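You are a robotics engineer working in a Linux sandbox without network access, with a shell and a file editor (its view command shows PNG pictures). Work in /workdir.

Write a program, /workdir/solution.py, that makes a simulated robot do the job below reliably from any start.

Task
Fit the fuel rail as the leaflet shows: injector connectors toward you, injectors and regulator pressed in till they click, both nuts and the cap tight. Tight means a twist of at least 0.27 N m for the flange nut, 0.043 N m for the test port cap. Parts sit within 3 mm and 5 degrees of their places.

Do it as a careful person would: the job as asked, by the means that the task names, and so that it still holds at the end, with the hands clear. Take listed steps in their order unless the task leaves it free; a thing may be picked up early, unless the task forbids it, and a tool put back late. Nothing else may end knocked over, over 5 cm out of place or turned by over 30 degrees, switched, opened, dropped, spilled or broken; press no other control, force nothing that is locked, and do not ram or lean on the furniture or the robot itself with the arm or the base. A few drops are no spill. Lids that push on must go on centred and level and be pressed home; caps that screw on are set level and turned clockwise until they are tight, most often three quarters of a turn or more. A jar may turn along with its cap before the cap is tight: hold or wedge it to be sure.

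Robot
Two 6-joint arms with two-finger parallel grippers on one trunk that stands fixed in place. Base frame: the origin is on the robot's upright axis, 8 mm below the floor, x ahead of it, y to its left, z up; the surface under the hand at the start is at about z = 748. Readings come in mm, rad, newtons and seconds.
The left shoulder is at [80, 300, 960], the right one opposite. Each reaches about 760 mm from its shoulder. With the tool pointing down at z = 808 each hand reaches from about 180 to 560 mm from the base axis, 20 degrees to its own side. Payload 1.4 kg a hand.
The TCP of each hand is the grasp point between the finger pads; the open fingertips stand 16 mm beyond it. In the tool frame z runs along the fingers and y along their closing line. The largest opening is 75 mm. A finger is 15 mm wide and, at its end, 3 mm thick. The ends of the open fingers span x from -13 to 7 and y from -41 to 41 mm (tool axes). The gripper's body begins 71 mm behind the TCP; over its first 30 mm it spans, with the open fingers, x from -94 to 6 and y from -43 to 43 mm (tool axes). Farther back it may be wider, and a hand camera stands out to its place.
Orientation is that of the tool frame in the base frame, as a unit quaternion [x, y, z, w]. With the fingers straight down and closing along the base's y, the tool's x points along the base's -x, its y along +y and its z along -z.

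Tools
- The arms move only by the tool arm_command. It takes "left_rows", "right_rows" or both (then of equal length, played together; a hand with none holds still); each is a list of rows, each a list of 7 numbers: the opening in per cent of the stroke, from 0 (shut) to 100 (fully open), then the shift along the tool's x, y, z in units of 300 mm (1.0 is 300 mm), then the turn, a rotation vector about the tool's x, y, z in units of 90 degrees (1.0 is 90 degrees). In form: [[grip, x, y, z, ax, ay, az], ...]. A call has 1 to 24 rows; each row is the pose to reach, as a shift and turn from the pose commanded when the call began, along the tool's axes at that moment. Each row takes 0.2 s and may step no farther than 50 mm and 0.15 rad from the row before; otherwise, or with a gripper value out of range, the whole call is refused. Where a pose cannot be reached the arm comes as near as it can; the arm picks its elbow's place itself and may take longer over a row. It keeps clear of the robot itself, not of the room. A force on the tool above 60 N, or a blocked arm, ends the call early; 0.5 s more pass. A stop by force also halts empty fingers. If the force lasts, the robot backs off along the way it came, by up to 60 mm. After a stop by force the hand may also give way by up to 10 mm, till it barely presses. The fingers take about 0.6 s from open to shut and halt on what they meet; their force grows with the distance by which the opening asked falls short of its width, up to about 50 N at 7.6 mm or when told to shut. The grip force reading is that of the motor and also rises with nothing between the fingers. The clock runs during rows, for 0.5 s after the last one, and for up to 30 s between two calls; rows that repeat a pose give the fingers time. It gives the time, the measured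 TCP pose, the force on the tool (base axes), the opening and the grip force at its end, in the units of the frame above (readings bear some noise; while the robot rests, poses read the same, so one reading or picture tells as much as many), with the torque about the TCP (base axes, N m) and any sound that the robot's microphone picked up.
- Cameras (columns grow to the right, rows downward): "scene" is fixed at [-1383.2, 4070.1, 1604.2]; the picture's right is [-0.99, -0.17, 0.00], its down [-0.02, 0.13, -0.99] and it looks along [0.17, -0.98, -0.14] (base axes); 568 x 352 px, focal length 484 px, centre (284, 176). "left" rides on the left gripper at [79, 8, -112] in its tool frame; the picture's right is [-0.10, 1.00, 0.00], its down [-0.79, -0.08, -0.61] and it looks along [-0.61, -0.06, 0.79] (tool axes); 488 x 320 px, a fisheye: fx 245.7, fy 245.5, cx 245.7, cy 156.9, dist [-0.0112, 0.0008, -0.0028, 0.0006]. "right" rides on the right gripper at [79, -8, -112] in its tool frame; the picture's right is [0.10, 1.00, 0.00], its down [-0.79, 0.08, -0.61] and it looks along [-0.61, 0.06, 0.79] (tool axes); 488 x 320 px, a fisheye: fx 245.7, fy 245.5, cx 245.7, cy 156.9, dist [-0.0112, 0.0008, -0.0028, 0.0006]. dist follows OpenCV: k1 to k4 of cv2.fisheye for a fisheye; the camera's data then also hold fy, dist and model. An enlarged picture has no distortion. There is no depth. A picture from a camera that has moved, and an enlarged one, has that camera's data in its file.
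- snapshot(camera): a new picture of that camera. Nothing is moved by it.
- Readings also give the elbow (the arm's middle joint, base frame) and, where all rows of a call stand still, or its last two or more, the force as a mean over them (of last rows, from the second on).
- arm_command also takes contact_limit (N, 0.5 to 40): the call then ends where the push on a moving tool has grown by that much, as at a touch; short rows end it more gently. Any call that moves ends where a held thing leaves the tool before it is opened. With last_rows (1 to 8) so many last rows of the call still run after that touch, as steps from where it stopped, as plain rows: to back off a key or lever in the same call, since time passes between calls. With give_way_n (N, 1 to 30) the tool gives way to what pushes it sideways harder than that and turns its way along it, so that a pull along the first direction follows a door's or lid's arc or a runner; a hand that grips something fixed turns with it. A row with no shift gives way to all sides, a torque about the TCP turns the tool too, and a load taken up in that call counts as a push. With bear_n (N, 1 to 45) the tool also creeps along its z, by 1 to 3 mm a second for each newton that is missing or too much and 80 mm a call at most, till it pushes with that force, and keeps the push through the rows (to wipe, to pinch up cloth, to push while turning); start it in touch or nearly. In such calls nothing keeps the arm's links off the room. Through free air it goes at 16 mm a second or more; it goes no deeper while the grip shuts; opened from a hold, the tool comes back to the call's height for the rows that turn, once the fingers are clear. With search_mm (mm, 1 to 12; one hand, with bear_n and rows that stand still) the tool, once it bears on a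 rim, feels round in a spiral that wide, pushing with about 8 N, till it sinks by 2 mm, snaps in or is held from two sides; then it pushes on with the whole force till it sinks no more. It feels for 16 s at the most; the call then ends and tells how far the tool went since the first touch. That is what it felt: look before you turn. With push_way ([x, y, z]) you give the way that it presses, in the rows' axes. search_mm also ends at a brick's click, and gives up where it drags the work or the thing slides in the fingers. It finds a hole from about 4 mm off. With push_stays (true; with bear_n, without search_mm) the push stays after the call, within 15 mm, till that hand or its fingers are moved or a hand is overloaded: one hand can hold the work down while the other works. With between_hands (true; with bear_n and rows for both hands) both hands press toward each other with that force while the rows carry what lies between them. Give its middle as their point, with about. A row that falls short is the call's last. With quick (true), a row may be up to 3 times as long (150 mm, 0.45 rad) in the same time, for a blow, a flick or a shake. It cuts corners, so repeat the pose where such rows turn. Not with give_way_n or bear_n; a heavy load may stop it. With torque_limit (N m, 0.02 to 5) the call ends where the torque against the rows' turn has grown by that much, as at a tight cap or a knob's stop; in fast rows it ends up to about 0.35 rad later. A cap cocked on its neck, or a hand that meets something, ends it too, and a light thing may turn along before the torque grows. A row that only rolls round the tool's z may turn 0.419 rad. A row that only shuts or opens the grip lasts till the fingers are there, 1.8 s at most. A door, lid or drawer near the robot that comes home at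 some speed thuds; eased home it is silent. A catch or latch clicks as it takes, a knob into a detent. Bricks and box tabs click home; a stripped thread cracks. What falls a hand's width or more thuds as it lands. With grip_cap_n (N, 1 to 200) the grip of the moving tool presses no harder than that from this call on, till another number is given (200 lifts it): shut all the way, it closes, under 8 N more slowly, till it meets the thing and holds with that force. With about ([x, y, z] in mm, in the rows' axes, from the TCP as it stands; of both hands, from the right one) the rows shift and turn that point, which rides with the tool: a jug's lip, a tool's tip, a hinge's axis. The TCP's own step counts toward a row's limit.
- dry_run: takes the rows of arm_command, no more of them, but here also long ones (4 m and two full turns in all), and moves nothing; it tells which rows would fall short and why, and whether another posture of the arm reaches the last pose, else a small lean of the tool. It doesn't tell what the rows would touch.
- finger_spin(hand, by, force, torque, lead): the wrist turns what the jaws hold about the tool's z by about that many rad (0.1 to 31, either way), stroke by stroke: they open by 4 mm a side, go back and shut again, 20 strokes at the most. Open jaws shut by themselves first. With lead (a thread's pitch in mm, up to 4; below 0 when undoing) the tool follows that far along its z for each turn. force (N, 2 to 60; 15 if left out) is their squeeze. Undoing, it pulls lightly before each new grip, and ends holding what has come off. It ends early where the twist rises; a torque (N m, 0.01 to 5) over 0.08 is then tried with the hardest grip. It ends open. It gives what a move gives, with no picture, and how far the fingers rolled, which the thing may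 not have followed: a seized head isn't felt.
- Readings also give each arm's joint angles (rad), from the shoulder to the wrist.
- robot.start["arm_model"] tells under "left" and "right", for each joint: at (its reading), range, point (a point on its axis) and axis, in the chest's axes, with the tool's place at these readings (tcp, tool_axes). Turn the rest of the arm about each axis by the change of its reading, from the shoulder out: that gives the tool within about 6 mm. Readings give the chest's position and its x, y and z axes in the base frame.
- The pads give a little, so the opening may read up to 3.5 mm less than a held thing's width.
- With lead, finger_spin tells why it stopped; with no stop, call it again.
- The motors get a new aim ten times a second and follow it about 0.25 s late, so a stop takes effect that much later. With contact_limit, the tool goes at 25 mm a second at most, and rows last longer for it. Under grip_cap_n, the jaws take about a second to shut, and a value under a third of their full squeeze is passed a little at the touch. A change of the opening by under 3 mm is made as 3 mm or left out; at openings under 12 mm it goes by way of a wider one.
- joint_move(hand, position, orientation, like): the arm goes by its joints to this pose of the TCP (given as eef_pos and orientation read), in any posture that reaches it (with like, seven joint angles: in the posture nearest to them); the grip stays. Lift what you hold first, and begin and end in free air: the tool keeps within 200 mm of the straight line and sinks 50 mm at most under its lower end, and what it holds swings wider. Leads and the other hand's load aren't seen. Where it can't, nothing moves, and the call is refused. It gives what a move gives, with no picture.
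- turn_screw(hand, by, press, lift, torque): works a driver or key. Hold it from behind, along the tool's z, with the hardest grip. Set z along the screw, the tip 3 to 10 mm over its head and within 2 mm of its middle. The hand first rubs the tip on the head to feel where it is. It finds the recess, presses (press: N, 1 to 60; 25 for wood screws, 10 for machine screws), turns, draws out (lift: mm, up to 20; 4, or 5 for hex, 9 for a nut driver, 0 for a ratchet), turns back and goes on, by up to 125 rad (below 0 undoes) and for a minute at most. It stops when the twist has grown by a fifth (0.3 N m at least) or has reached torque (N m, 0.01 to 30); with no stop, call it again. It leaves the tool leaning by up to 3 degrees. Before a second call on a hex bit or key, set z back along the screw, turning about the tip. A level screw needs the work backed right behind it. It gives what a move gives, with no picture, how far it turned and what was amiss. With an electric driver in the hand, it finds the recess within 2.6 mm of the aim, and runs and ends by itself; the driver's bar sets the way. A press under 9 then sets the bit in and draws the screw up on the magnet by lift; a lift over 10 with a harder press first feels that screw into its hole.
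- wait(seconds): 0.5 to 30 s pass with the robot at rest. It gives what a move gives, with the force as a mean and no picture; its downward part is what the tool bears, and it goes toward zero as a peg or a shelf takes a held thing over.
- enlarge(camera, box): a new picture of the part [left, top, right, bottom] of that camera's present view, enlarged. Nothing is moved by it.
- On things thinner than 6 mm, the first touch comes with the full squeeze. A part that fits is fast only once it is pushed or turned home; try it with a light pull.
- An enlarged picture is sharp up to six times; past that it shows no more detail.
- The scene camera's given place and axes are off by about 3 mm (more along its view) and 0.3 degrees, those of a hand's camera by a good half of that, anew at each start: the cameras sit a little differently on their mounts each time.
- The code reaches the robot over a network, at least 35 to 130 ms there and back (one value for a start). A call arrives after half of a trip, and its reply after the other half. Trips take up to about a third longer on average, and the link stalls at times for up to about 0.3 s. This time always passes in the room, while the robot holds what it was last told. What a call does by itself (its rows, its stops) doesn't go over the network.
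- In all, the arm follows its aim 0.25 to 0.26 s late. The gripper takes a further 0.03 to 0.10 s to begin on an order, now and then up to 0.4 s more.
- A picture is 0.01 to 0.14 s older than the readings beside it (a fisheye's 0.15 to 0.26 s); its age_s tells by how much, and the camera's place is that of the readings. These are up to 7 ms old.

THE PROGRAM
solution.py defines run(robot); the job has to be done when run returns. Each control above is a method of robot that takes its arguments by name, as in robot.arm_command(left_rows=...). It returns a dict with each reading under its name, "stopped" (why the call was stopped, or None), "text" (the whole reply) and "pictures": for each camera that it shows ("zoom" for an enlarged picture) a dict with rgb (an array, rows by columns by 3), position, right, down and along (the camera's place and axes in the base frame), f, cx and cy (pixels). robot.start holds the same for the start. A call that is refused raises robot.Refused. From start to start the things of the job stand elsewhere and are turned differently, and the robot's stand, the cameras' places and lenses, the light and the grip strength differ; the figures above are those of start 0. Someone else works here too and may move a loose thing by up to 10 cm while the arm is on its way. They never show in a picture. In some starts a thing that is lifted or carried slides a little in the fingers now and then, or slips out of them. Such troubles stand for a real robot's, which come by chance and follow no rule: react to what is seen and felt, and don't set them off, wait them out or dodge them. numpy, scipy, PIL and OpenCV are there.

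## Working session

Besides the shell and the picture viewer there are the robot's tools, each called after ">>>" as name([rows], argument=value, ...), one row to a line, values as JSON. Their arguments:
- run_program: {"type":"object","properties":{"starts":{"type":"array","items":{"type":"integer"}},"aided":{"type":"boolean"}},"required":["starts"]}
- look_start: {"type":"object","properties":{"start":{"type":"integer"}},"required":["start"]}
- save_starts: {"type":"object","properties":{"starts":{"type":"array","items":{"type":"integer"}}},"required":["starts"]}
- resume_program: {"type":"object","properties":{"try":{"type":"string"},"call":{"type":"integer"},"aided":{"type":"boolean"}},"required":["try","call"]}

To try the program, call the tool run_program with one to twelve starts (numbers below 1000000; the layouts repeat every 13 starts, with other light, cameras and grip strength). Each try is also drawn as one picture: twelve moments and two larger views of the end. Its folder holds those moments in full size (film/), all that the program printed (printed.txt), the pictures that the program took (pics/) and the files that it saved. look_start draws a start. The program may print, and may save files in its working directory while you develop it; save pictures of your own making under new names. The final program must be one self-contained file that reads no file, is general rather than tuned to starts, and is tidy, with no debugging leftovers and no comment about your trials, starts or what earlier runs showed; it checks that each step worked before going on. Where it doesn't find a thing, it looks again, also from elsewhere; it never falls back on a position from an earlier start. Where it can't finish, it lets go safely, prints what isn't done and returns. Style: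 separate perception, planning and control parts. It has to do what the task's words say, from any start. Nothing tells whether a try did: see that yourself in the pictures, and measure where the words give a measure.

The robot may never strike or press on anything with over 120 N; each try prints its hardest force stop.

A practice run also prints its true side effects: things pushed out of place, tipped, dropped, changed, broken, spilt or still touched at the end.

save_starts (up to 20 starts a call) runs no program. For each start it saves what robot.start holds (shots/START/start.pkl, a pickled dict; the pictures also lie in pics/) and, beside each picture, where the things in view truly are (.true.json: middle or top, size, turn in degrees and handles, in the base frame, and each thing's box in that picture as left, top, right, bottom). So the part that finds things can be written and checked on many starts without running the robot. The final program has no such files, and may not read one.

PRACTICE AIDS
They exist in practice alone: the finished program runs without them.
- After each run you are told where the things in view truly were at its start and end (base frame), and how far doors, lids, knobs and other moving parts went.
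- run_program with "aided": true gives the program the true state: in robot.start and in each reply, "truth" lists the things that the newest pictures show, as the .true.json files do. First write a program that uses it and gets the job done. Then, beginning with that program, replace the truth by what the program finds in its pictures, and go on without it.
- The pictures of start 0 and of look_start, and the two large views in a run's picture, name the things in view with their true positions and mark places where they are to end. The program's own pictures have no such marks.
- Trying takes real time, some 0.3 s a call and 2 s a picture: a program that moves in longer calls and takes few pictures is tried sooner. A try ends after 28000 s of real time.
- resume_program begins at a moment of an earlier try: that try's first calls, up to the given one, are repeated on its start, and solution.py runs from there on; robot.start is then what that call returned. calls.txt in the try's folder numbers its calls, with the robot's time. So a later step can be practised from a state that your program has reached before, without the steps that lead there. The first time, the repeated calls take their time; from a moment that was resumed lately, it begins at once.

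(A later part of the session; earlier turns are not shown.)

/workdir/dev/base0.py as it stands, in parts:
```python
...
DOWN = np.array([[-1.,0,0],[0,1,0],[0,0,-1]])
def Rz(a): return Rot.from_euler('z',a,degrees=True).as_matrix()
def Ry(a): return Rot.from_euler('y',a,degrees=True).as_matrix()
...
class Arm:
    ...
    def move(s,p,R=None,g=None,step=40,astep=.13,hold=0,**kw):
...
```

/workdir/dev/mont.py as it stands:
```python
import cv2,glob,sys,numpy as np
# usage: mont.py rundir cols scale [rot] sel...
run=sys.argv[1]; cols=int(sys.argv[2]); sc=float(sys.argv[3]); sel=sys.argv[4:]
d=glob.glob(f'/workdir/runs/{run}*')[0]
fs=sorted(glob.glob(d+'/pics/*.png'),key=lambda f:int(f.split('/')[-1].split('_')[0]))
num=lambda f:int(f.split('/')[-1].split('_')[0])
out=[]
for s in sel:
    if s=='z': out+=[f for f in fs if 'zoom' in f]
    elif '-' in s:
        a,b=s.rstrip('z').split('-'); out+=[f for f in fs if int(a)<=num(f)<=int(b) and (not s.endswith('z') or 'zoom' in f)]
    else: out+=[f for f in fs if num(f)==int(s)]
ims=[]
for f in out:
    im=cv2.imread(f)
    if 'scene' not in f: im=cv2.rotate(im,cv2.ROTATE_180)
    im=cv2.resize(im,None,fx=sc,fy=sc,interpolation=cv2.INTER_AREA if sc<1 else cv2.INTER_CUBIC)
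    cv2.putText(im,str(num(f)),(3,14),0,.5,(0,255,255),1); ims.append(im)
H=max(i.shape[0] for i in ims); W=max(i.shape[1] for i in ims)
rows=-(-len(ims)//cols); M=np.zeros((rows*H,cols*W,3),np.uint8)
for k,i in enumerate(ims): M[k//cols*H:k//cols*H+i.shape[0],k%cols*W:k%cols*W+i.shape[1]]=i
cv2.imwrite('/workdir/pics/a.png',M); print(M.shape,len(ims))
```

>>> run_program(starts=[0])

```text
start 0: the program ran to its end; ended at 10 s after 25 calls; force stops 0; side effects: none; picture: runs/005_start0/film.png
truly, at the start (base frame, mm): injector seal middle [384.0, 270.0, 783.0], turned -88.0 degrees; injector seal middle [448.0, 273.0, 783.0], turned -88.0 degrees; injector seal middle [512.0, 275.0, 783.0], turned -88.0 degrees; injector seal middle [576.0, 277.0, 783.0], turned -88.0 degrees; fuel rail middle [411.0, -49.0, 773.0], turned -85.0 degrees; rail spacer middle [414.0, -302.0, 783.0], turned -87.0 degrees; rail spacer middle [478.0, -300.0, 783.0], turned -87.0 degrees; green injector middle [504.0, 381.0, 759.0], turned 49.0 degrees; green injector middle [665.0, 383.0, 759.0], turned 112.0 degrees; green injector middle [682.0, 211.0, 759.0], turned -63.0 degrees; flange nut middle [417.0, -371.0, 774.0], turned -87.0 degrees; flange nut middle [481.0, -368.0, 774.0], turned -87.0 degrees; pressure regulator middle [384.0, -466.0, 768.0], turned 94.0 degrees; test port cap middle [550.0, -365.0, 778.0], turned -87.0 degrees; injector block middle [482.0, 236.0, 763.0], turned -88.0 degrees; rail parts block middle [511.0, -332.0, 763.0], turned -87.0 degrees
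truly, at the end (base frame, mm): injector seal middle [384.0, 270.0, 783.0], turned -88.0 degrees; injector seal middle [448.0, 273.0, 783.0], turned -88.0 degrees; injector seal middle [512.0, 275.0, 783.0], turned -88.0 degrees; injector seal middle [576.0, 277.0, 783.0], turned -88.0 degrees; fuel rail middle [411.0, -49.0, 773.0], turned -85.0 degrees; rail spacer middle [414.0, -302.0, 783.0], turned -87.0 degrees; rail spacer middle [478.0, -300.0, 783.0], turned -87.0 degrees; green injector middle [504.0, 381.0, 759.0], turned 49.0 degrees; green injector middle [663.0, 49.0, 768.0], turned -10.0 degrees; green injector middle [665.0, 383.0, 759.0], turned 112.0 degrees; green injector middle [682.0, 211.0, 759.0], turned -63.0 degrees; flange nut middle [417.0, -371.0, 774.0], turned -87.0 degrees; flange nut middle [481.0, -368.0, 774.0], turned -87.0 degrees; pressure regulator middle [384.0, -466.0, 768.0], turned 94.0 degrees; test port cap middle [550.0, -365.0, 778.0], turned -87.0 degrees; injector block middle [482.0, 236.0, 763.0], turned -88.0 degrees
right t 2.2 cmd [ 380. -100.  960.] err [1.3 0.5 0.5] rot [ 0.2 -0.3  0.1] F [-4.5, -3.6, -2.0]
zoom 1.19 times; it has an f, cx and cy of its own 292.1 306.8 244.7 217.10004132012153 157.02982070067947 142.27157839200174
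zoom 3.51 times; it has an f, cx and cy of its own 863.6 532.7 399.1 175.3958680605112 120.530589539538 57.977937102154655
zoom 4.45 times; it has an f, cx and cy of its own 1092.7 139.3 170.8 267.99006332072713 172.5025624424065 51.55907360064533
zoom 3.16 times; it has an f, cx and cy of its own 777.3 558.3 675.6 169.34538670838074 41.0178777968583 55.06374465739802
zoom 4.61 times; it has an f, cx and cy of its own 1133.6 -197.7 285.7 332.95044813858215 149.57161365444287 44.29545059125876
zoom 2.74 times; it has an f, cx and cy of its own 672.3 187.6 438.5 262.1484985685069 98.83548721313619 75.9837836138513
right t 5.1 cmd [ 360. -340.  880.] err [-3.9 -2.8 -1.4] rot [-0.4  0.7 -0.6] F [3.8, -1.1, 0.1]
zoom 7.41 times; it has an f, cx and cy of its own 1820.5 481.0 732.3 216.04718393944609 94.8864333327929 24.07226645314961
zoom 7.41 times; it has an f, cx and cy of its own 1820.5 -50.5 649.8 283.68001805987956 104.83965672537272 24.60745151207711
zoom 7.41 times; it has an f, cx and cy of its own 1820.5 429.7 182.8 221.19663977154403 165.15879056715548 20
zoom 3.54 times; it has an f, cx and cy of its own 869.4 781.0 662.4 125.74801161196989 64.67539675662508 41.62923243811706
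zoom 2.02 times; it has an f, cx and cy of its own 495.3 241.7 282.1 246.54699800752587 142.7978261402678 103.50617442772429
left t 7.0 cmd [470. 330. 870.] err [-0.7 -1.   0.1] rot [ 0.3 -0.6  0.2] F [-7.4, -1.0, -0.5]
zoom 4.46 times; it has an f, cx and cy of its own 1095.3 -23.7 500.1 299.8766590024885 106.82180637906555 48.054756682383676
zoom 6.76 times; it has an f, cx and cy of its own 1661.0 749.6 876.1 179.1168331814579 73.10496049505136 28.337216259667354
zoom 6.37 times; it has an f, cx and cy of its own 1564.0 -97.5 -106.3 296.1588350896846 208.34268431179987 34.236953752081206
zoom 6.59 times; it has an f, cx and cy of its own 1619.6 698.8 -221.6 183.17365280658385 221.9799540186259 31.58112191255763
left t 10.2 cmd [470. 130. 920.] err [ 1.8 -1.4  0.9] rot [-0.1 -0.5  0.7] F [-8.0, 4.1, -2.2]
zoom 7.41 times; it has an f, cx and cy of its own 1820.5 390.7 441.4 227.0444583777979 131.3724585263036 26.71106478778652
zoom 1.80 times; it has an f, cx and cy of its own 441.2 338.5 139.5 210.54472835970864 197.05722919899955 105.78465839505888
```

```bash
cd /workdir; python3 dev/mont.py 005 3 1.1 1-9z
```

```text
(1074, 1611, 3) 6
```

View /workdir/pics/a.png

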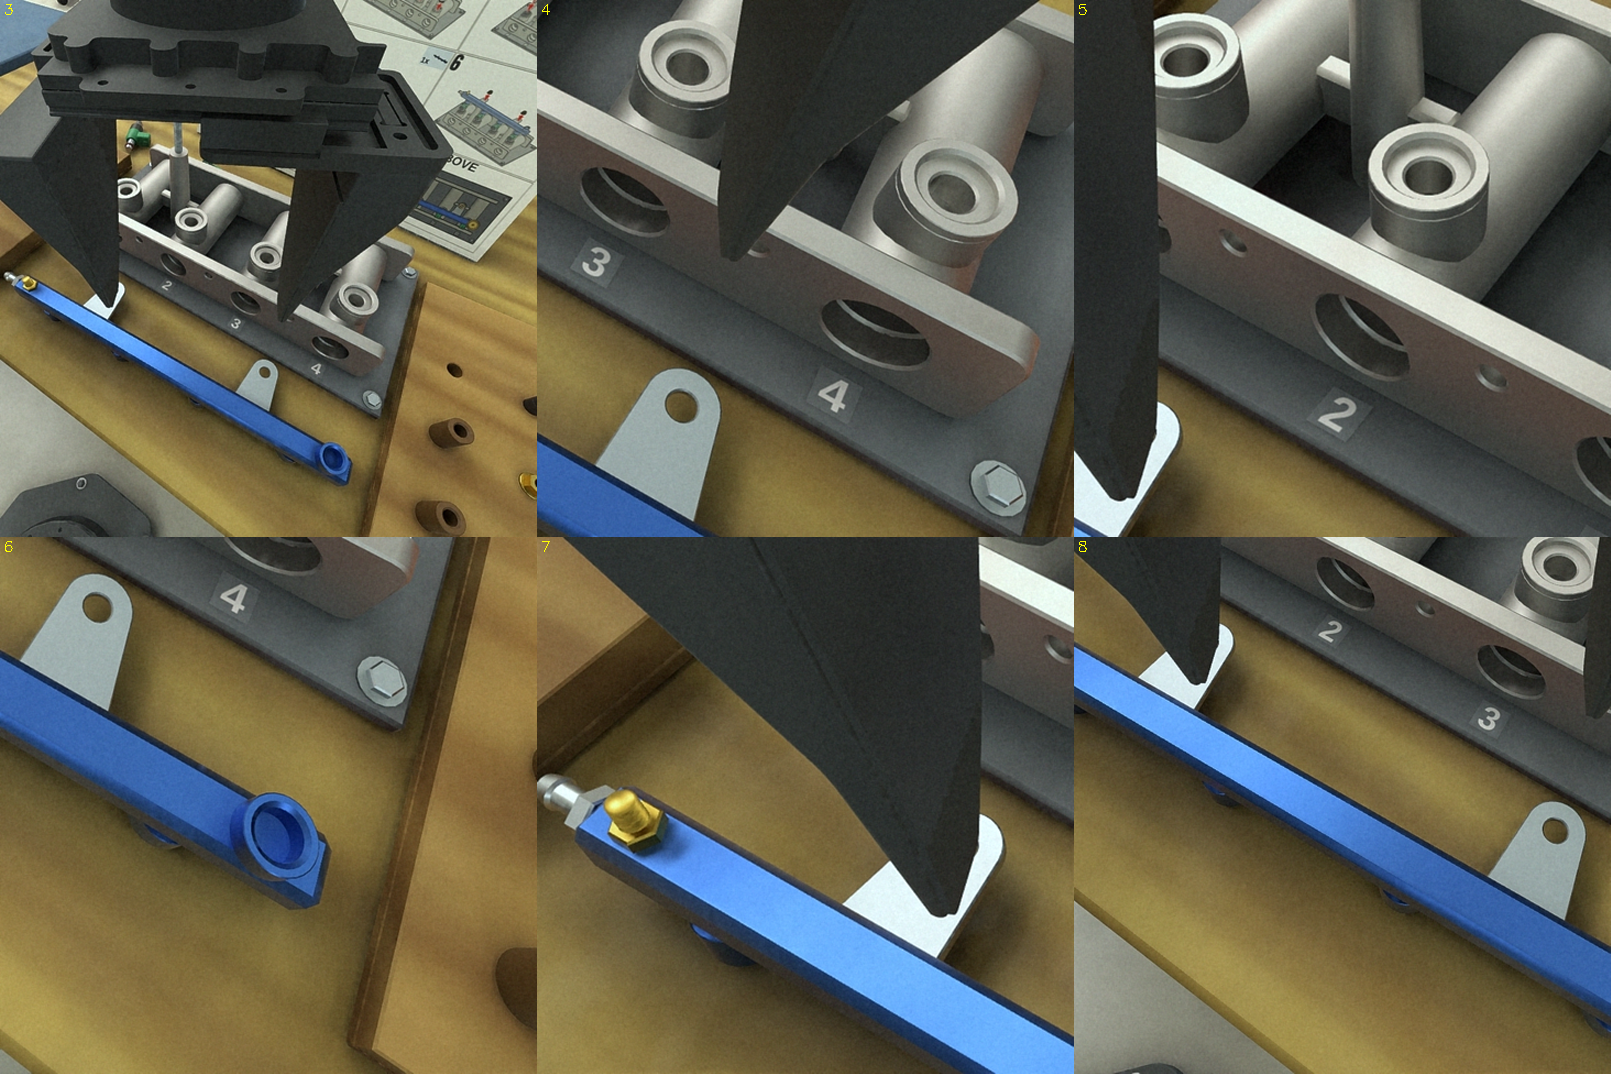

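```bash
cd /workdir; python3 dev/mont.py 005 4 0.85 10-26z
```

```text
(1245, 1660, 3) 10
```

View /workdir/pics/a.png

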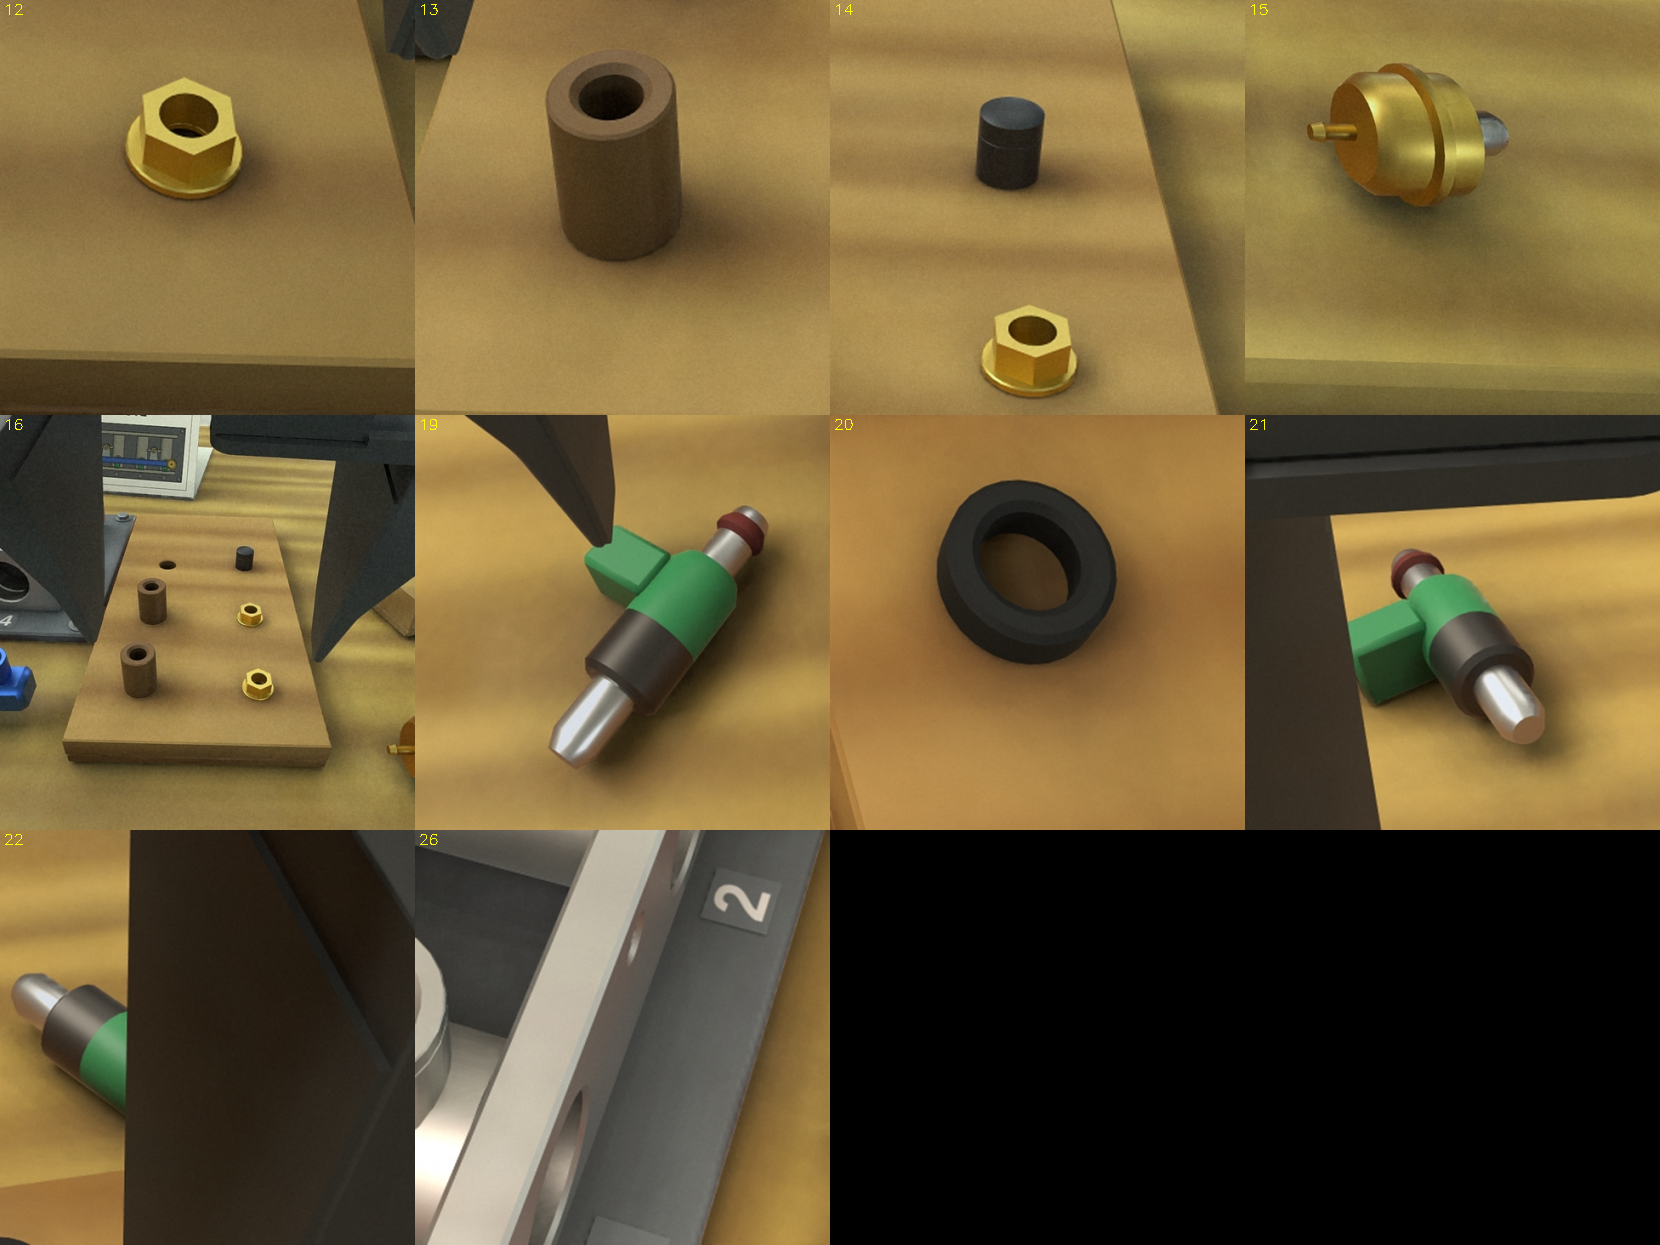

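>>> save_starts(starts=[13,26,14,27,18,1000,500001])

```text
shots/13: start.pkl, pics/000_scene.true.json, pics/000_right.true.json, pics/000_left.true.json
shots/26: start.pkl, pics/000_scene.true.json, pics/000_right.true.json, pics/000_left.true.json
shots/14: start.pkl, pics/000_scene.true.json, pics/000_right.true.json, pics/000_left.true.json
shots/27: start.pkl, pics/000_scene.true.json, pics/000_right.true.json, pics/000_left.true.json
shots/18: start.pkl, pics/000_scene.true.json, pics/000_right.true.json, pics/000_left.true.json
shots/1000: start.pkl, pics/000_scene.true.json, pics/000_right.true.json, pics/000_left.true.json
shots/500001: start.pkl, pics/000_scene.true.json, pics/000_right.true.json, pics/000_left.true.json
```

```bash
cd /workdir; cat > dev/survey1.py <<'EOF'
LOG=[]
def keep(r,tag):
    d={k:v for k,v in r.items() if k!='text'}; d['tag']=tag; LOG.append(d); return r
def run(robot):
    keep(robot.start,'start')
    L=Arm(robot,'left'); R=Arm(robot,'right')
    def shots(A,boxes):
        keep(robot.snapshot(camera=A.side),A.side); LOG[-1]['state']={k:v for k,v in A.last.items() if k.startswith(A.side)}
        for b in boxes:
            keep(robot.enlarge(camera=A.side,box=b),A.side); LOG[-1]['state']={k:v for k,v in A.last.items() if k.startswith(A.side)}
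    for A,s in ((L,1),(R,-1)):
        A.move([A.p[0],A.p[1],1000],hold=0)
        A.move([380,330*s,1010],Ry(-15)@DOWN,hold=2)
    for A,s in ((L,1),(R,-1)):
        for p,yaw,pitch in [([380,330,1020],0,-15),([500,330,1040],0,-35),([520,100,1040],-23,-38),([370,90,1020],-34,-12)]:
            A.move([p[0],p[1]*s,p[2]],Rz(yaw*s)@Ry(pitch)@DOWN,hold=2)
            shots(A,[[100,0,250,150],[240,0,390,150]])
        A.move([330,330*s,1000],DOWN,hold=2)
    pickle.dump(LOG,open('log.pkl','wb'))
EOF
cat dev/base0.py dev/survey1.py > solution.py
```

```text
(no output)
```

>>> run_program(starts=[0,1,2,3], aided=true)

```text
start 0: the program ran to its end; ended at 26 s after 38 calls; force stops 0; side effects: none; picture: runs/007_start0/film.png
truly, at the start (base frame, mm): injector seal middle [384.0, 270.0, 783.0], turned -88.0 degrees; injector seal middle [448.0, 273.0, 783.0], turned -88.0 degrees; injector seal middle [512.0, 275.0, 783.0], turned -88.0 degrees; injector seal middle [576.0, 277.0, 783.0], turned -88.0 degrees; fuel rail middle [411.0, -49.0, 773.0], turned -85.0 degrees; rail spacer middle [414.0, -302.0, 783.0], turned -87.0 degrees; rail spacer middle [478.0, -300.0, 783.0], turned -87.0 degrees; green injector middle [504.0, 381.0, 759.0], turned 49.0 degrees; green injector middle [665.0, 383.0, 759.0], turned 112.0 degrees; green injector middle [682.0, 211.0, 759.0], turned -63.0 degrees; flange nut middle [417.0, -371.0, 774.0], turned -87.0 degrees; flange nut middle [481.0, -368.0, 774.0], turned -87.0 degrees; pressure regulator middle [384.0, -466.0, 768.0], turned 94.0 degrees; test port cap middle [550.0, -365.0, 778.0], turned -87.0 degrees; injector block middle [482.0, 236.0, 763.0], turned -88.0 degrees; rail parts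 block middle [511.0, -332.0, 763.0], turned -87.0 degrees
truly, at the end (base frame, mm): injector seal middle [384.0, 270.0, 783.0], turned -88.0 degrees; injector seal middle [448.0, 273.0, 783.0], turned -88.0 degrees; injector seal middle [512.0, 275.0, 783.0], turned -88.0 degrees; injector seal middle [576.0, 277.0, 783.0], turned -88.0 degrees; fuel rail middle [411.0, -49.0, 773.0], turned -85.0 degrees; rail spacer middle [414.0, -302.0, 783.0], turned -87.0 degrees; rail spacer middle [478.0, -300.0, 783.0], turned -87.0 degrees; green injector middle [504.0, 381.0, 759.0], turned 49.0 degrees; green injector middle [665.0, 383.0, 759.0], turned 112.0 degrees; green injector middle [682.0, 211.0, 759.0], turned -63.0 degrees; flange nut middle [417.0, -371.0, 774.0], turned -87.0 degrees; flange nut middle [481.0, -368.0, 774.0], turned -87.0 degrees; pressure regulator middle [384.0, -466.0, 768.0], turned 94.0 degrees; test port cap middle [550.0, -365.0, 778.0], turned -87.0 degrees; injector block middle [482.0, 236.0, 763.0], turned -88.0 degrees; rail parts block middle [511.0, -332.0, 763.0], turned -87.0 degrees
left t 1.2 cmd [ 400.2  302.2 1000. ] err [ 7.   0.9 -2. ] rot [ 0.1 -2.2  0.1] F [-1.4, -0.2, -0.3]
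left t 2.5 cmd [ 380.  330. 1010.] err [-2.   0.3 -1.3] rot [0.4 0.7 0.4] F [4.1, 0.6, 2.1]
right t 3.7 cmd [ 399.9 -301.3 1000. ] err [ 7.3 -1.  -3.6] rot [-0.1 -2.2 -0.1] F [-4.9, 0.5, -1.2]
right t 5.1 cmd [ 380. -330. 1010.] err [-2.3 -0.7 -1.4] rot [-0.4  0.7 -0.5] F [4.4, -0.4, 2.5]
left t 6.3 cmd [ 380.  330. 1020.] err [ 0.6  0.2 -0.4] rot [ 0.4 -0.3  0.3] F [-2.3, -0.5, -3.1]
left t 8.3 cmd [ 500.  330. 1040.] err [-4.3  1.6 -1.5] rot [0.5 0.9 0. ] F [-5.4, -0.5, -2.5]
left t 10.7 cmd [ 520.  100. 1040.] err [ 1.6 -1.9  1.3] rot [-0.5 -0.7 -0.4] F [-5.1, 1.6, -1.8]
left t 12.8 cmd [ 370.   90. 1020.] err [ 0.4 -3.  -1.5] rot [ 0.1 -0.4 -0.3] F [4.7, -3.0, 2.0]
left t 15.4 cmd [ 330.  330. 1000.] err [ 1.7 -2.   0.2] rot [ 0.  -0.7  0.3] F [-1.3, 0.1, -0.4]
right t 16.6 cmd [ 380. -330. 1020.] err [ 0.3 -1.1 -0.9] rot [-0.4 -0.1 -0.4] F [-3.7, 0.4, -2.9]
right t 18.6 cmd [ 500. -330. 1040.] err [-3.7 -1.6 -0.5] rot [-0.8  0.8  0.2] F [-5.9, 0.6, -2.8]
right t 21.0 cmd [ 520. -100. 1040.] err [0.9 1.9 1.5] rot [ 0.4 -0.5  0.7] F [-6.9, -3.4, -4.2]
right t 23.1 cmd [ 370.  -90. 1020.] err [ 1.1  3.3 -1.5] rot [ 0.2 -0.1  0.1] F [3.5, 3.2, 1.5]
right t 25.7 cmd [ 330. -330. 1000.] err [1.8 1.4 3.7] rot [-0.1 -0.6 -0.6] F [-1.4, -0.3, 0.5]

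start 1: the program ran to its end; ended at 24 s after 38 calls; force stops 0; side effects: none; picture: runs/007_start1/film.png
truly, at the start (base frame, mm): injector seal middle [285.0, 106.0, 771.0], turned -85.0 degrees; injector seal middle [347.0, 111.0, 771.0], turned -85.0 degrees; injector seal middle [408.0, 117.0, 771.0], turned -85.0 degrees; injector seal middle [469.0, 122.0, 771.0], turned -85.0 degrees; fuel rail middle [313.0, -208.0, 762.0], turned -79.0 degrees; rail spacer middle [261.0, -496.0, 772.0], turned -88.0 degrees; rail spacer middle [322.0, -494.0, 772.0], turned -88.0 degrees; green injector middle [448.0, -65.0, 757.0], turned 136.0 degrees; green injector middle [249.0, 158.0, 749.0], turned -58.0 degrees; green injector middle [554.0, -199.0, 754.0], turned 13.0 degrees; green injector middle [524.0, 130.0, 749.0], turned 170.0 degrees; flange nut middle [263.0, -562.0, 763.0], turned -88.0 degrees; flange nut middle [325.0, -560.0, 763.0], turned -88.0 degrees; pressure regulator middle [570.0, -439.0, 757.0], turned -41.0 degrees; test port cap middle [391.0, -557.0, 767.0], turned -88.0 degrees; injector block middle [380.0, 78.0, 752.0], turned -85.0 degrees
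truly, at the end (base frame, mm): injector seal middle [285.0, 106.0, 771.0], turned -85.0 degrees; injector seal middle [347.0, 111.0, 771.0], turned -85.0 degrees; injector seal middle [408.0, 117.0, 771.0], turned -85.0 degrees; injector seal middle [469.0, 122.0, 771.0], turned -85.0 degrees; fuel rail middle [313.0, -208.0, 762.0], turned -79.0 degrees; rail spacer middle [261.0, -496.0, 772.0], turned -88.0 degrees; rail spacer middle [322.0, -494.0, 772.0], turned -88.0 degrees; green injector middle [448.0, -65.0, 757.0], turned 136.0 degrees; green injector middle [249.0, 158.0, 749.0], turned -58.0 degrees; green injector middle [554.0, -199.0, 754.0], turned 13.0 degrees; green injector middle [524.0, 130.0, 749.0], turned 170.0 degrees; flange nut middle [263.0, -562.0, 763.0], turned -88.0 degrees; flange nut middle [325.0, -560.0, 763.0], turned -88.0 degrees; pressure regulator middle [570.0, -439.0, 757.0], turned -41.0 degrees; test port cap middle [391.0, -557.0, 767.0], turned -88.0 degrees; rail parts block middle [354.0, -526.0, 753.0], turned -88.0 degrees
left t 0.8 cmd [ 308.5  298.7 1000. ] err [-3.9 -0.8  0. ] rot [ 0.   1.1 -0.1] F [3.3, -0.8, 1.7]
left t 2.1 cmd [ 380.  330. 1010.] err [-2.   0.5 -0.1] rot [0.3 0.6 0.7] F [-2.7, -1.3, -1.6]
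right t 2.9 cmd [ 274.8 -284.2 1000. ] err [-5.1 -0.3 -0.2] rot [-0.1  1.3  0. ] F [4.5, 0.4, 1.1]
right t 4.4 cmd [ 380. -330. 1010.] err [-1.9 -0.8  0.8] rot [-0.2  0.4 -0.6] F [2.2, 0.2, 1.3]
left t 5.6 cmd [ 380.  330. 1020.] err [1.2 0.9 0.8] rot [ 0.3 -0.2  0.7] F [-4.1, -1.0, -3.0]
left t 7.5 cmd [ 500.  330. 1040.] err [-4.5  2.3 -1.5] rot [ 0.7  0.7 -0.2] F [-5.5, -1.1, -2.9]
left t 9.8 cmd [ 520.  100. 1040.] err [-1.5 -1.6  0.3] rot [-0.4 -0.4 -0.7] F [-7.5, 3.0, -3.6]
left t 11.7 cmd [ 370.   90. 1020.] err [-2.5 -0.1 -1. ] rot [-0.4 -0.  -0.1] F [3.5, -2.3, 1.7]
left t 14.2 cmd [ 330.  330. 1000.] err [1.  0.6 0.9] rot [-0.1 -0.5  0.5] F [0.6, -0.3, 1.1]
right t 15.3 cmd [ 380. -330. 1020.] err [ 0.9 -0.5  0.3] rot [-0.2 -0.5 -0.5] F [-4.8, 0.4, -2.7]
right t 17.3 cmd [ 500. -330. 1040.] err [-2.2 -2.2  1.5] rot [-0.5  0.7  0.1] F [-0.8, 0.0, 1.3]
right t 19.6 cmd [ 520. -100. 1040.] err [-0.3  1.6  3.8] rot [ 0.3 -0.6  0.6] F [-6.6, -2.5, -4.3]
right t 21.5 cmd [ 370.  -90. 1020.] err [ 0.   1.5 -1.3] rot [ 0.5 -0.1 -0. ] F [4.2, 3.6, 1.5]
right t 24.0 cmd [ 330. -330. 1000.] err [ 0.9 -0.3  0.8] rot [ 0.  -0.3 -0.5] F [1.5, -0.2, 0.2]

start 2: the program ran to its end; ended at 26 s after 38 calls; force stops 0; side effects: none; picture: runs/007_start2/film.png
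truly, at the start (base frame, mm): injector seal middle [534.0, 359.0, 763.0], turned -77.0 degrees; injector seal middle [589.0, 372.0, 763.0], turned -77.0 degrees; injector seal middle [643.0, 384.0, 763.0], turned -77.0 degrees; injector seal middle [698.0, 396.0, 763.0], turned -77.0 degrees; fuel rail middle [373.0, 100.0, 755.0], turned -91.0 degrees; rail spacer middle [360.0, -251.0, 764.0], turned -93.0 degrees; rail spacer middle [416.0, -254.0, 764.0], turned -93.0 degrees; green injector middle [461.0, 378.0, 743.0], turned 166.0 degrees; green injector middle [578.0, 91.0, 775.0], turned 177.0 degrees; flange nut middle [357.0, -311.0, 756.0], turned -93.0 degrees; flange nut middle [413.0, -314.0, 756.0], turned -93.0 degrees; pressure regulator middle [495.0, -159.0, 758.0], turned 164.0 degrees; test port cap middle [473.0, -317.0, 760.0], turned -93.0 degrees; rail parts block middle [442.0, -286.0, 747.0], turned -93.0 degrees; nut driver middle [417.0, -436.0, 802.0], turned -93.0 degrees
truly, at the end (base frame, mm): injector seal middle [534.0, 359.0, 763.0], turned -77.0 degrees; injector seal middle [589.0, 372.0, 763.0], turned -77.0 degrees; injector seal middle [643.0, 384.0, 763.0], turned -77.0 degrees; injector seal middle [698.0, 396.0, 763.0], turned -77.0 degrees; fuel rail middle [373.0, 100.0, 755.0], turned -91.0 degrees; rail spacer middle [360.0, -251.0, 764.0], turned -93.0 degrees; rail spacer middle [416.0, -254.0, 764.0], turned -93.0 degrees; green injector middle [461.0, 378.0, 743.0], turned 166.0 degrees; green injector middle [578.0, 91.0, 775.0], turned 177.0 degrees; green injector middle [576.0, 193.0, 746.0], turned 133.0 degrees; green injector middle [638.0, -39.0, 746.0], turned 3.0 degrees; flange nut middle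 [357.0, -311.0, 756.0], turned -93.0 degrees; flange nut middle [413.0, -314.0, 756.0], turned -93.0 degrees; pressure regulator middle [495.0, -159.0, 758.0], turned 164.0 degrees; test port cap middle [473.0, -317.0, 760.0], turned -93.0 degrees; nut driver middle [417.0, -436.0, 802.0], turned -93.0 degrees
left t 0.8 cmd [ 240.3  484.9 1000. ] err [-2.7 -1.1  0.7] rot [-0.3  0.6  0.1] F [2.9, 1.9, 1.0]
left t 2.9 cmd [ 380.  330. 1010.] err [-2.5 -0.9 -0.4] rot [-0.3  0.4 -0.5] F [3.0, -0.3, 2.2]
right t 3.7 cmd [ 263.3  -70.3 1000. ] err [-2.  -1.9  0.5] rot [-0.6  0.6  0.1] F [2.9, 2.6, 2.1]
right t 6.2 cmd [ 380. -330. 1010.] err [-2.7 -0.3  0.4] rot [-0.3  0.4 -0.3] F [-4.0, 0.8, -1.4]
left t 7.4 cmd [ 380.  330. 1020.] err [ 0.3 -0.3 -0.6] rot [-0.2 -0.5 -0.4] F [-2.6, -0.8, -3.1]
left t 9.3 cmd [ 500.  330. 1040.] err [-4.3  1.1 -1.3] rot [0.6 0.8 0.1] F [-5.1, 0.0, -3.6]
left t 11.7 cmd [ 520.  100. 1040.] err [ 1.3 -1.6  3.4] rot [-0.5 -0.7 -0.8] F [-6.1, 2.5, -3.8]
left t 13.6 cmd [ 370.   90. 1020.] err [ 0.9 -2.7 -0.9] rot [ 0.  -0.4 -0.6] F [-2.4, 1.2, -2.9]
left t 16.1 cmd [ 330.  330. 1000.] err [ 1.2 -0.3 -2. ] rot [ 0.1 -0.6  0.5] F [0.9, 0.4, 1.6]
right t 17.3 cmd [ 380. -330. 1020.] err [ 0.6 -0.3 -0.2] rot [-0.3 -0.3 -0.2] F [-4.3, 1.8, -2.2]
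right t 19.2 cmd [ 500. -330. 1040.] err [-0.6 -1.3  1.3] rot [-0.5  0.7  0.3] F [-4.3, 0.6, -2.3]
right t 21.6 cmd [ 520. -100. 1040.] err [0.3 1.8 1.4] rot [ 0.5 -0.6  0.8] F [-5.8, -3.3, -3.3]
right t 23.5 cmd [ 370.  -90. 1020.] err [ 1.9  1.2 -0.8] rot [ 0.1 -0.1  0.2] F [-0.6, -0.5, -1.3]
right t 26.1 cmd [ 330. -330. 1000.] err [ 2.4  1.1 -1.7] rot [ 0.  -0.5 -0.5] F [0.4, 0.0, 0.6]

start 3: the program ran to its end; ended at 28 s after 38 calls; force stops 0; side effects: none; picture: runs/007_start3/film.png
truly, at the start (base frame, mm): injector seal middle [431.0, 234.0, 763.0], turned -67.0 degrees; injector seal middle [486.0, 257.0, 763.0], turned -67.0 degrees; injector seal middle [541.0, 281.0, 763.0], turned -67.0 degrees; injector seal middle [596.0, 304.0, 763.0], turned -67.0 degrees; fuel rail middle [395.0, -80.0, 754.0], turned -95.0 degrees; rail spacer middle [345.0, -320.0, 764.0], turned -91.0 degrees; rail spacer middle [404.0, -322.0, 764.0], turned -91.0 degrees; green injector middle [570.0, 87.0, 750.0], turned -110.0 degrees; green injector middle [667.0, 280.0, 741.0], turned -154.0 degrees; green injector middle [288.0, 256.0, 741.0], turned 179.0 degrees; green injector middle [512.0, 333.0, 741.0], turned -10.0 degrees; flange nut middle [343.0, -384.0, 755.0], turned -91.0 degrees; flange nut middle [403.0, -385.0, 755.0], turned -91.0 degrees; pressure regulator middle [469.0, -327.0, 767.0], turned -91.0 degrees; test port cap middle [468.0, -387.0, 759.0], turned -91.0 degrees; rail parts block middle [433.0, -354.0, 745.0], turned -91.0 degrees
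truly, at the end (base frame, mm): injector seal middle [431.0, 234.0, 763.0], turned -67.0 degrees; injector seal middle [486.0, 257.0, 763.0], turned -67.0 degrees; injector seal middle [541.0, 281.0, 763.0], turned -67.0 degrees; injector seal middle [596.0, 304.0, 763.0], turned -67.0 degrees; fuel rail middle [395.0, -80.0, 754.0], turned -95.0 degrees; rail spacer middle [345.0, -320.0, 764.0], turned -91.0 degrees; rail spacer middle [404.0, -322.0, 764.0], turned -91.0 degrees; green injector middle [570.0, 87.0, 750.0], turned -110.0 degrees; green injector middle [667.0, 280.0, 741.0], turned -154.0 degrees; green injector middle [288.0, 256.0, 741.0], turned 179.0 degrees; green injector middle [512.0, 333.0, 741.0], turned -10.0 degrees; flange nut middle [343.0, -384.0, 755.0], turned -91.0 degrees; flange nut middle [403.0, -385.0, 755.0], turned -91.0 degrees; pressure regulator middle [469.0, -327.0, 767.0], turned -91.0 degrees; test port cap middle [468.0, -387.0, 759.0], turned -91.0 degrees; rail parts block middle [433.0, -354.0, 745.0], turned -91.0 degrees
left t 0.8 cmd [ 260.6  462.8 1000. ] err [-2.3 -2.5  0.8] rot [-0.6  0.7 -0.1] F [2.7, 2.6, 1.0]
left t 2.8 cmd [ 380.  330. 1010.] err [-3.6  2.1 -0.5] rot [-0.3  0.4 -0.5] F [-2.9, 0.1, -1.9]
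right t 3.6 cmd [ 259.9  -87.3 1000. ] err [-2.5 -2.5  0.2] rot [-0.6  0.7 -0. ] F [3.0, 2.8, 1.7]
right t 6.0 cmd [ 380. -330. 1010.] err [-7.6 -2.1  2.2] rot [-0.2  0.5 -0.4] F [-3.5, -0.3, -1.2]
left t 7.2 cmd [ 380.  330. 1020.] err [ 1.6  2.3 -0.2] rot [-0.2 -0.5 -0.4] F [-5.0, 0.3, -3.0]
left t 9.4 cmd [ 500.  330. 1040.] err [-2.5  0.4  1.4] rot [ 0.6  0.4 -0.2] F [-4.9, -0.4, -2.7]
left t 11.9 cmd [ 520.  100. 1040.] err [ 1.1 -1.   1.6] rot [-0.2 -0.6 -0.6] F [-5.9, 3.0, -4.6]
left t 14.1 cmd [ 370.   90. 1020.] err [ 0.9 -0.9 -0.7] rot [-0.3 -0.3 -0.3] F [5.3, -3.6, 2.4]
left t 16.9 cmd [ 330.  330. 1000.] err [ 0.8 -1.8 -0.2] rot [-0.2 -0.5  0.5] F [-3.3, -1.2, -1.0]
right t 18.1 cmd [ 380. -330. 1020.] err [-3.3 -2.9  1.1] rot [-0.2 -0.3 -0.5] F [-4.5, 0.5, -3.3]
right t 20.2 cmd [ 500. -330. 1040.] err [-2.2 -3.2  0.6] rot [-0.5  0.7  0.2] F [-6.4, 0.3, -2.9]
right t 22.8 cmd [ 520. -100. 1040.] err [-2.2  2.4  2.4] rot [ 0.4 -0.2  0.7] F [-5.8, -1.8, -4.4]
right t 25.0 cmd [ 370.  -90. 1020.] err [ 1.8  2.4 -2.5] rot [ 0.2 -0.2  0. ] F [5.3, 3.6, 1.9]
right t 27.9 cmd [ 330. -330. 1000.] err [ 3.5 -0.9 -1.6] rot [ 0.1 -0.3 -0.2] F [1.3, -0.2, 0.5]
```

```bash
cd /workdir; ls runs; ls runs/006*; du -sh runs; df -h . | tail -1
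```

```text
002_start1
003_start0
004_start0
005_start0
007_start0
007_start1
007_start2
007_start3
151M	runs
/dev/vda        252G  1.6G   80G   2% /ls: cannot access 'runs/006*': No such file or directory
```

```bash
cd /workdir; (echo "_p=print
def print(*a,**k):
    with open('dbg.txt','a') as f: _p(*a,**k,file=f)"; cat dev/base0.py dev/survey1.py) > solution.py
```

```text
(no output)
```

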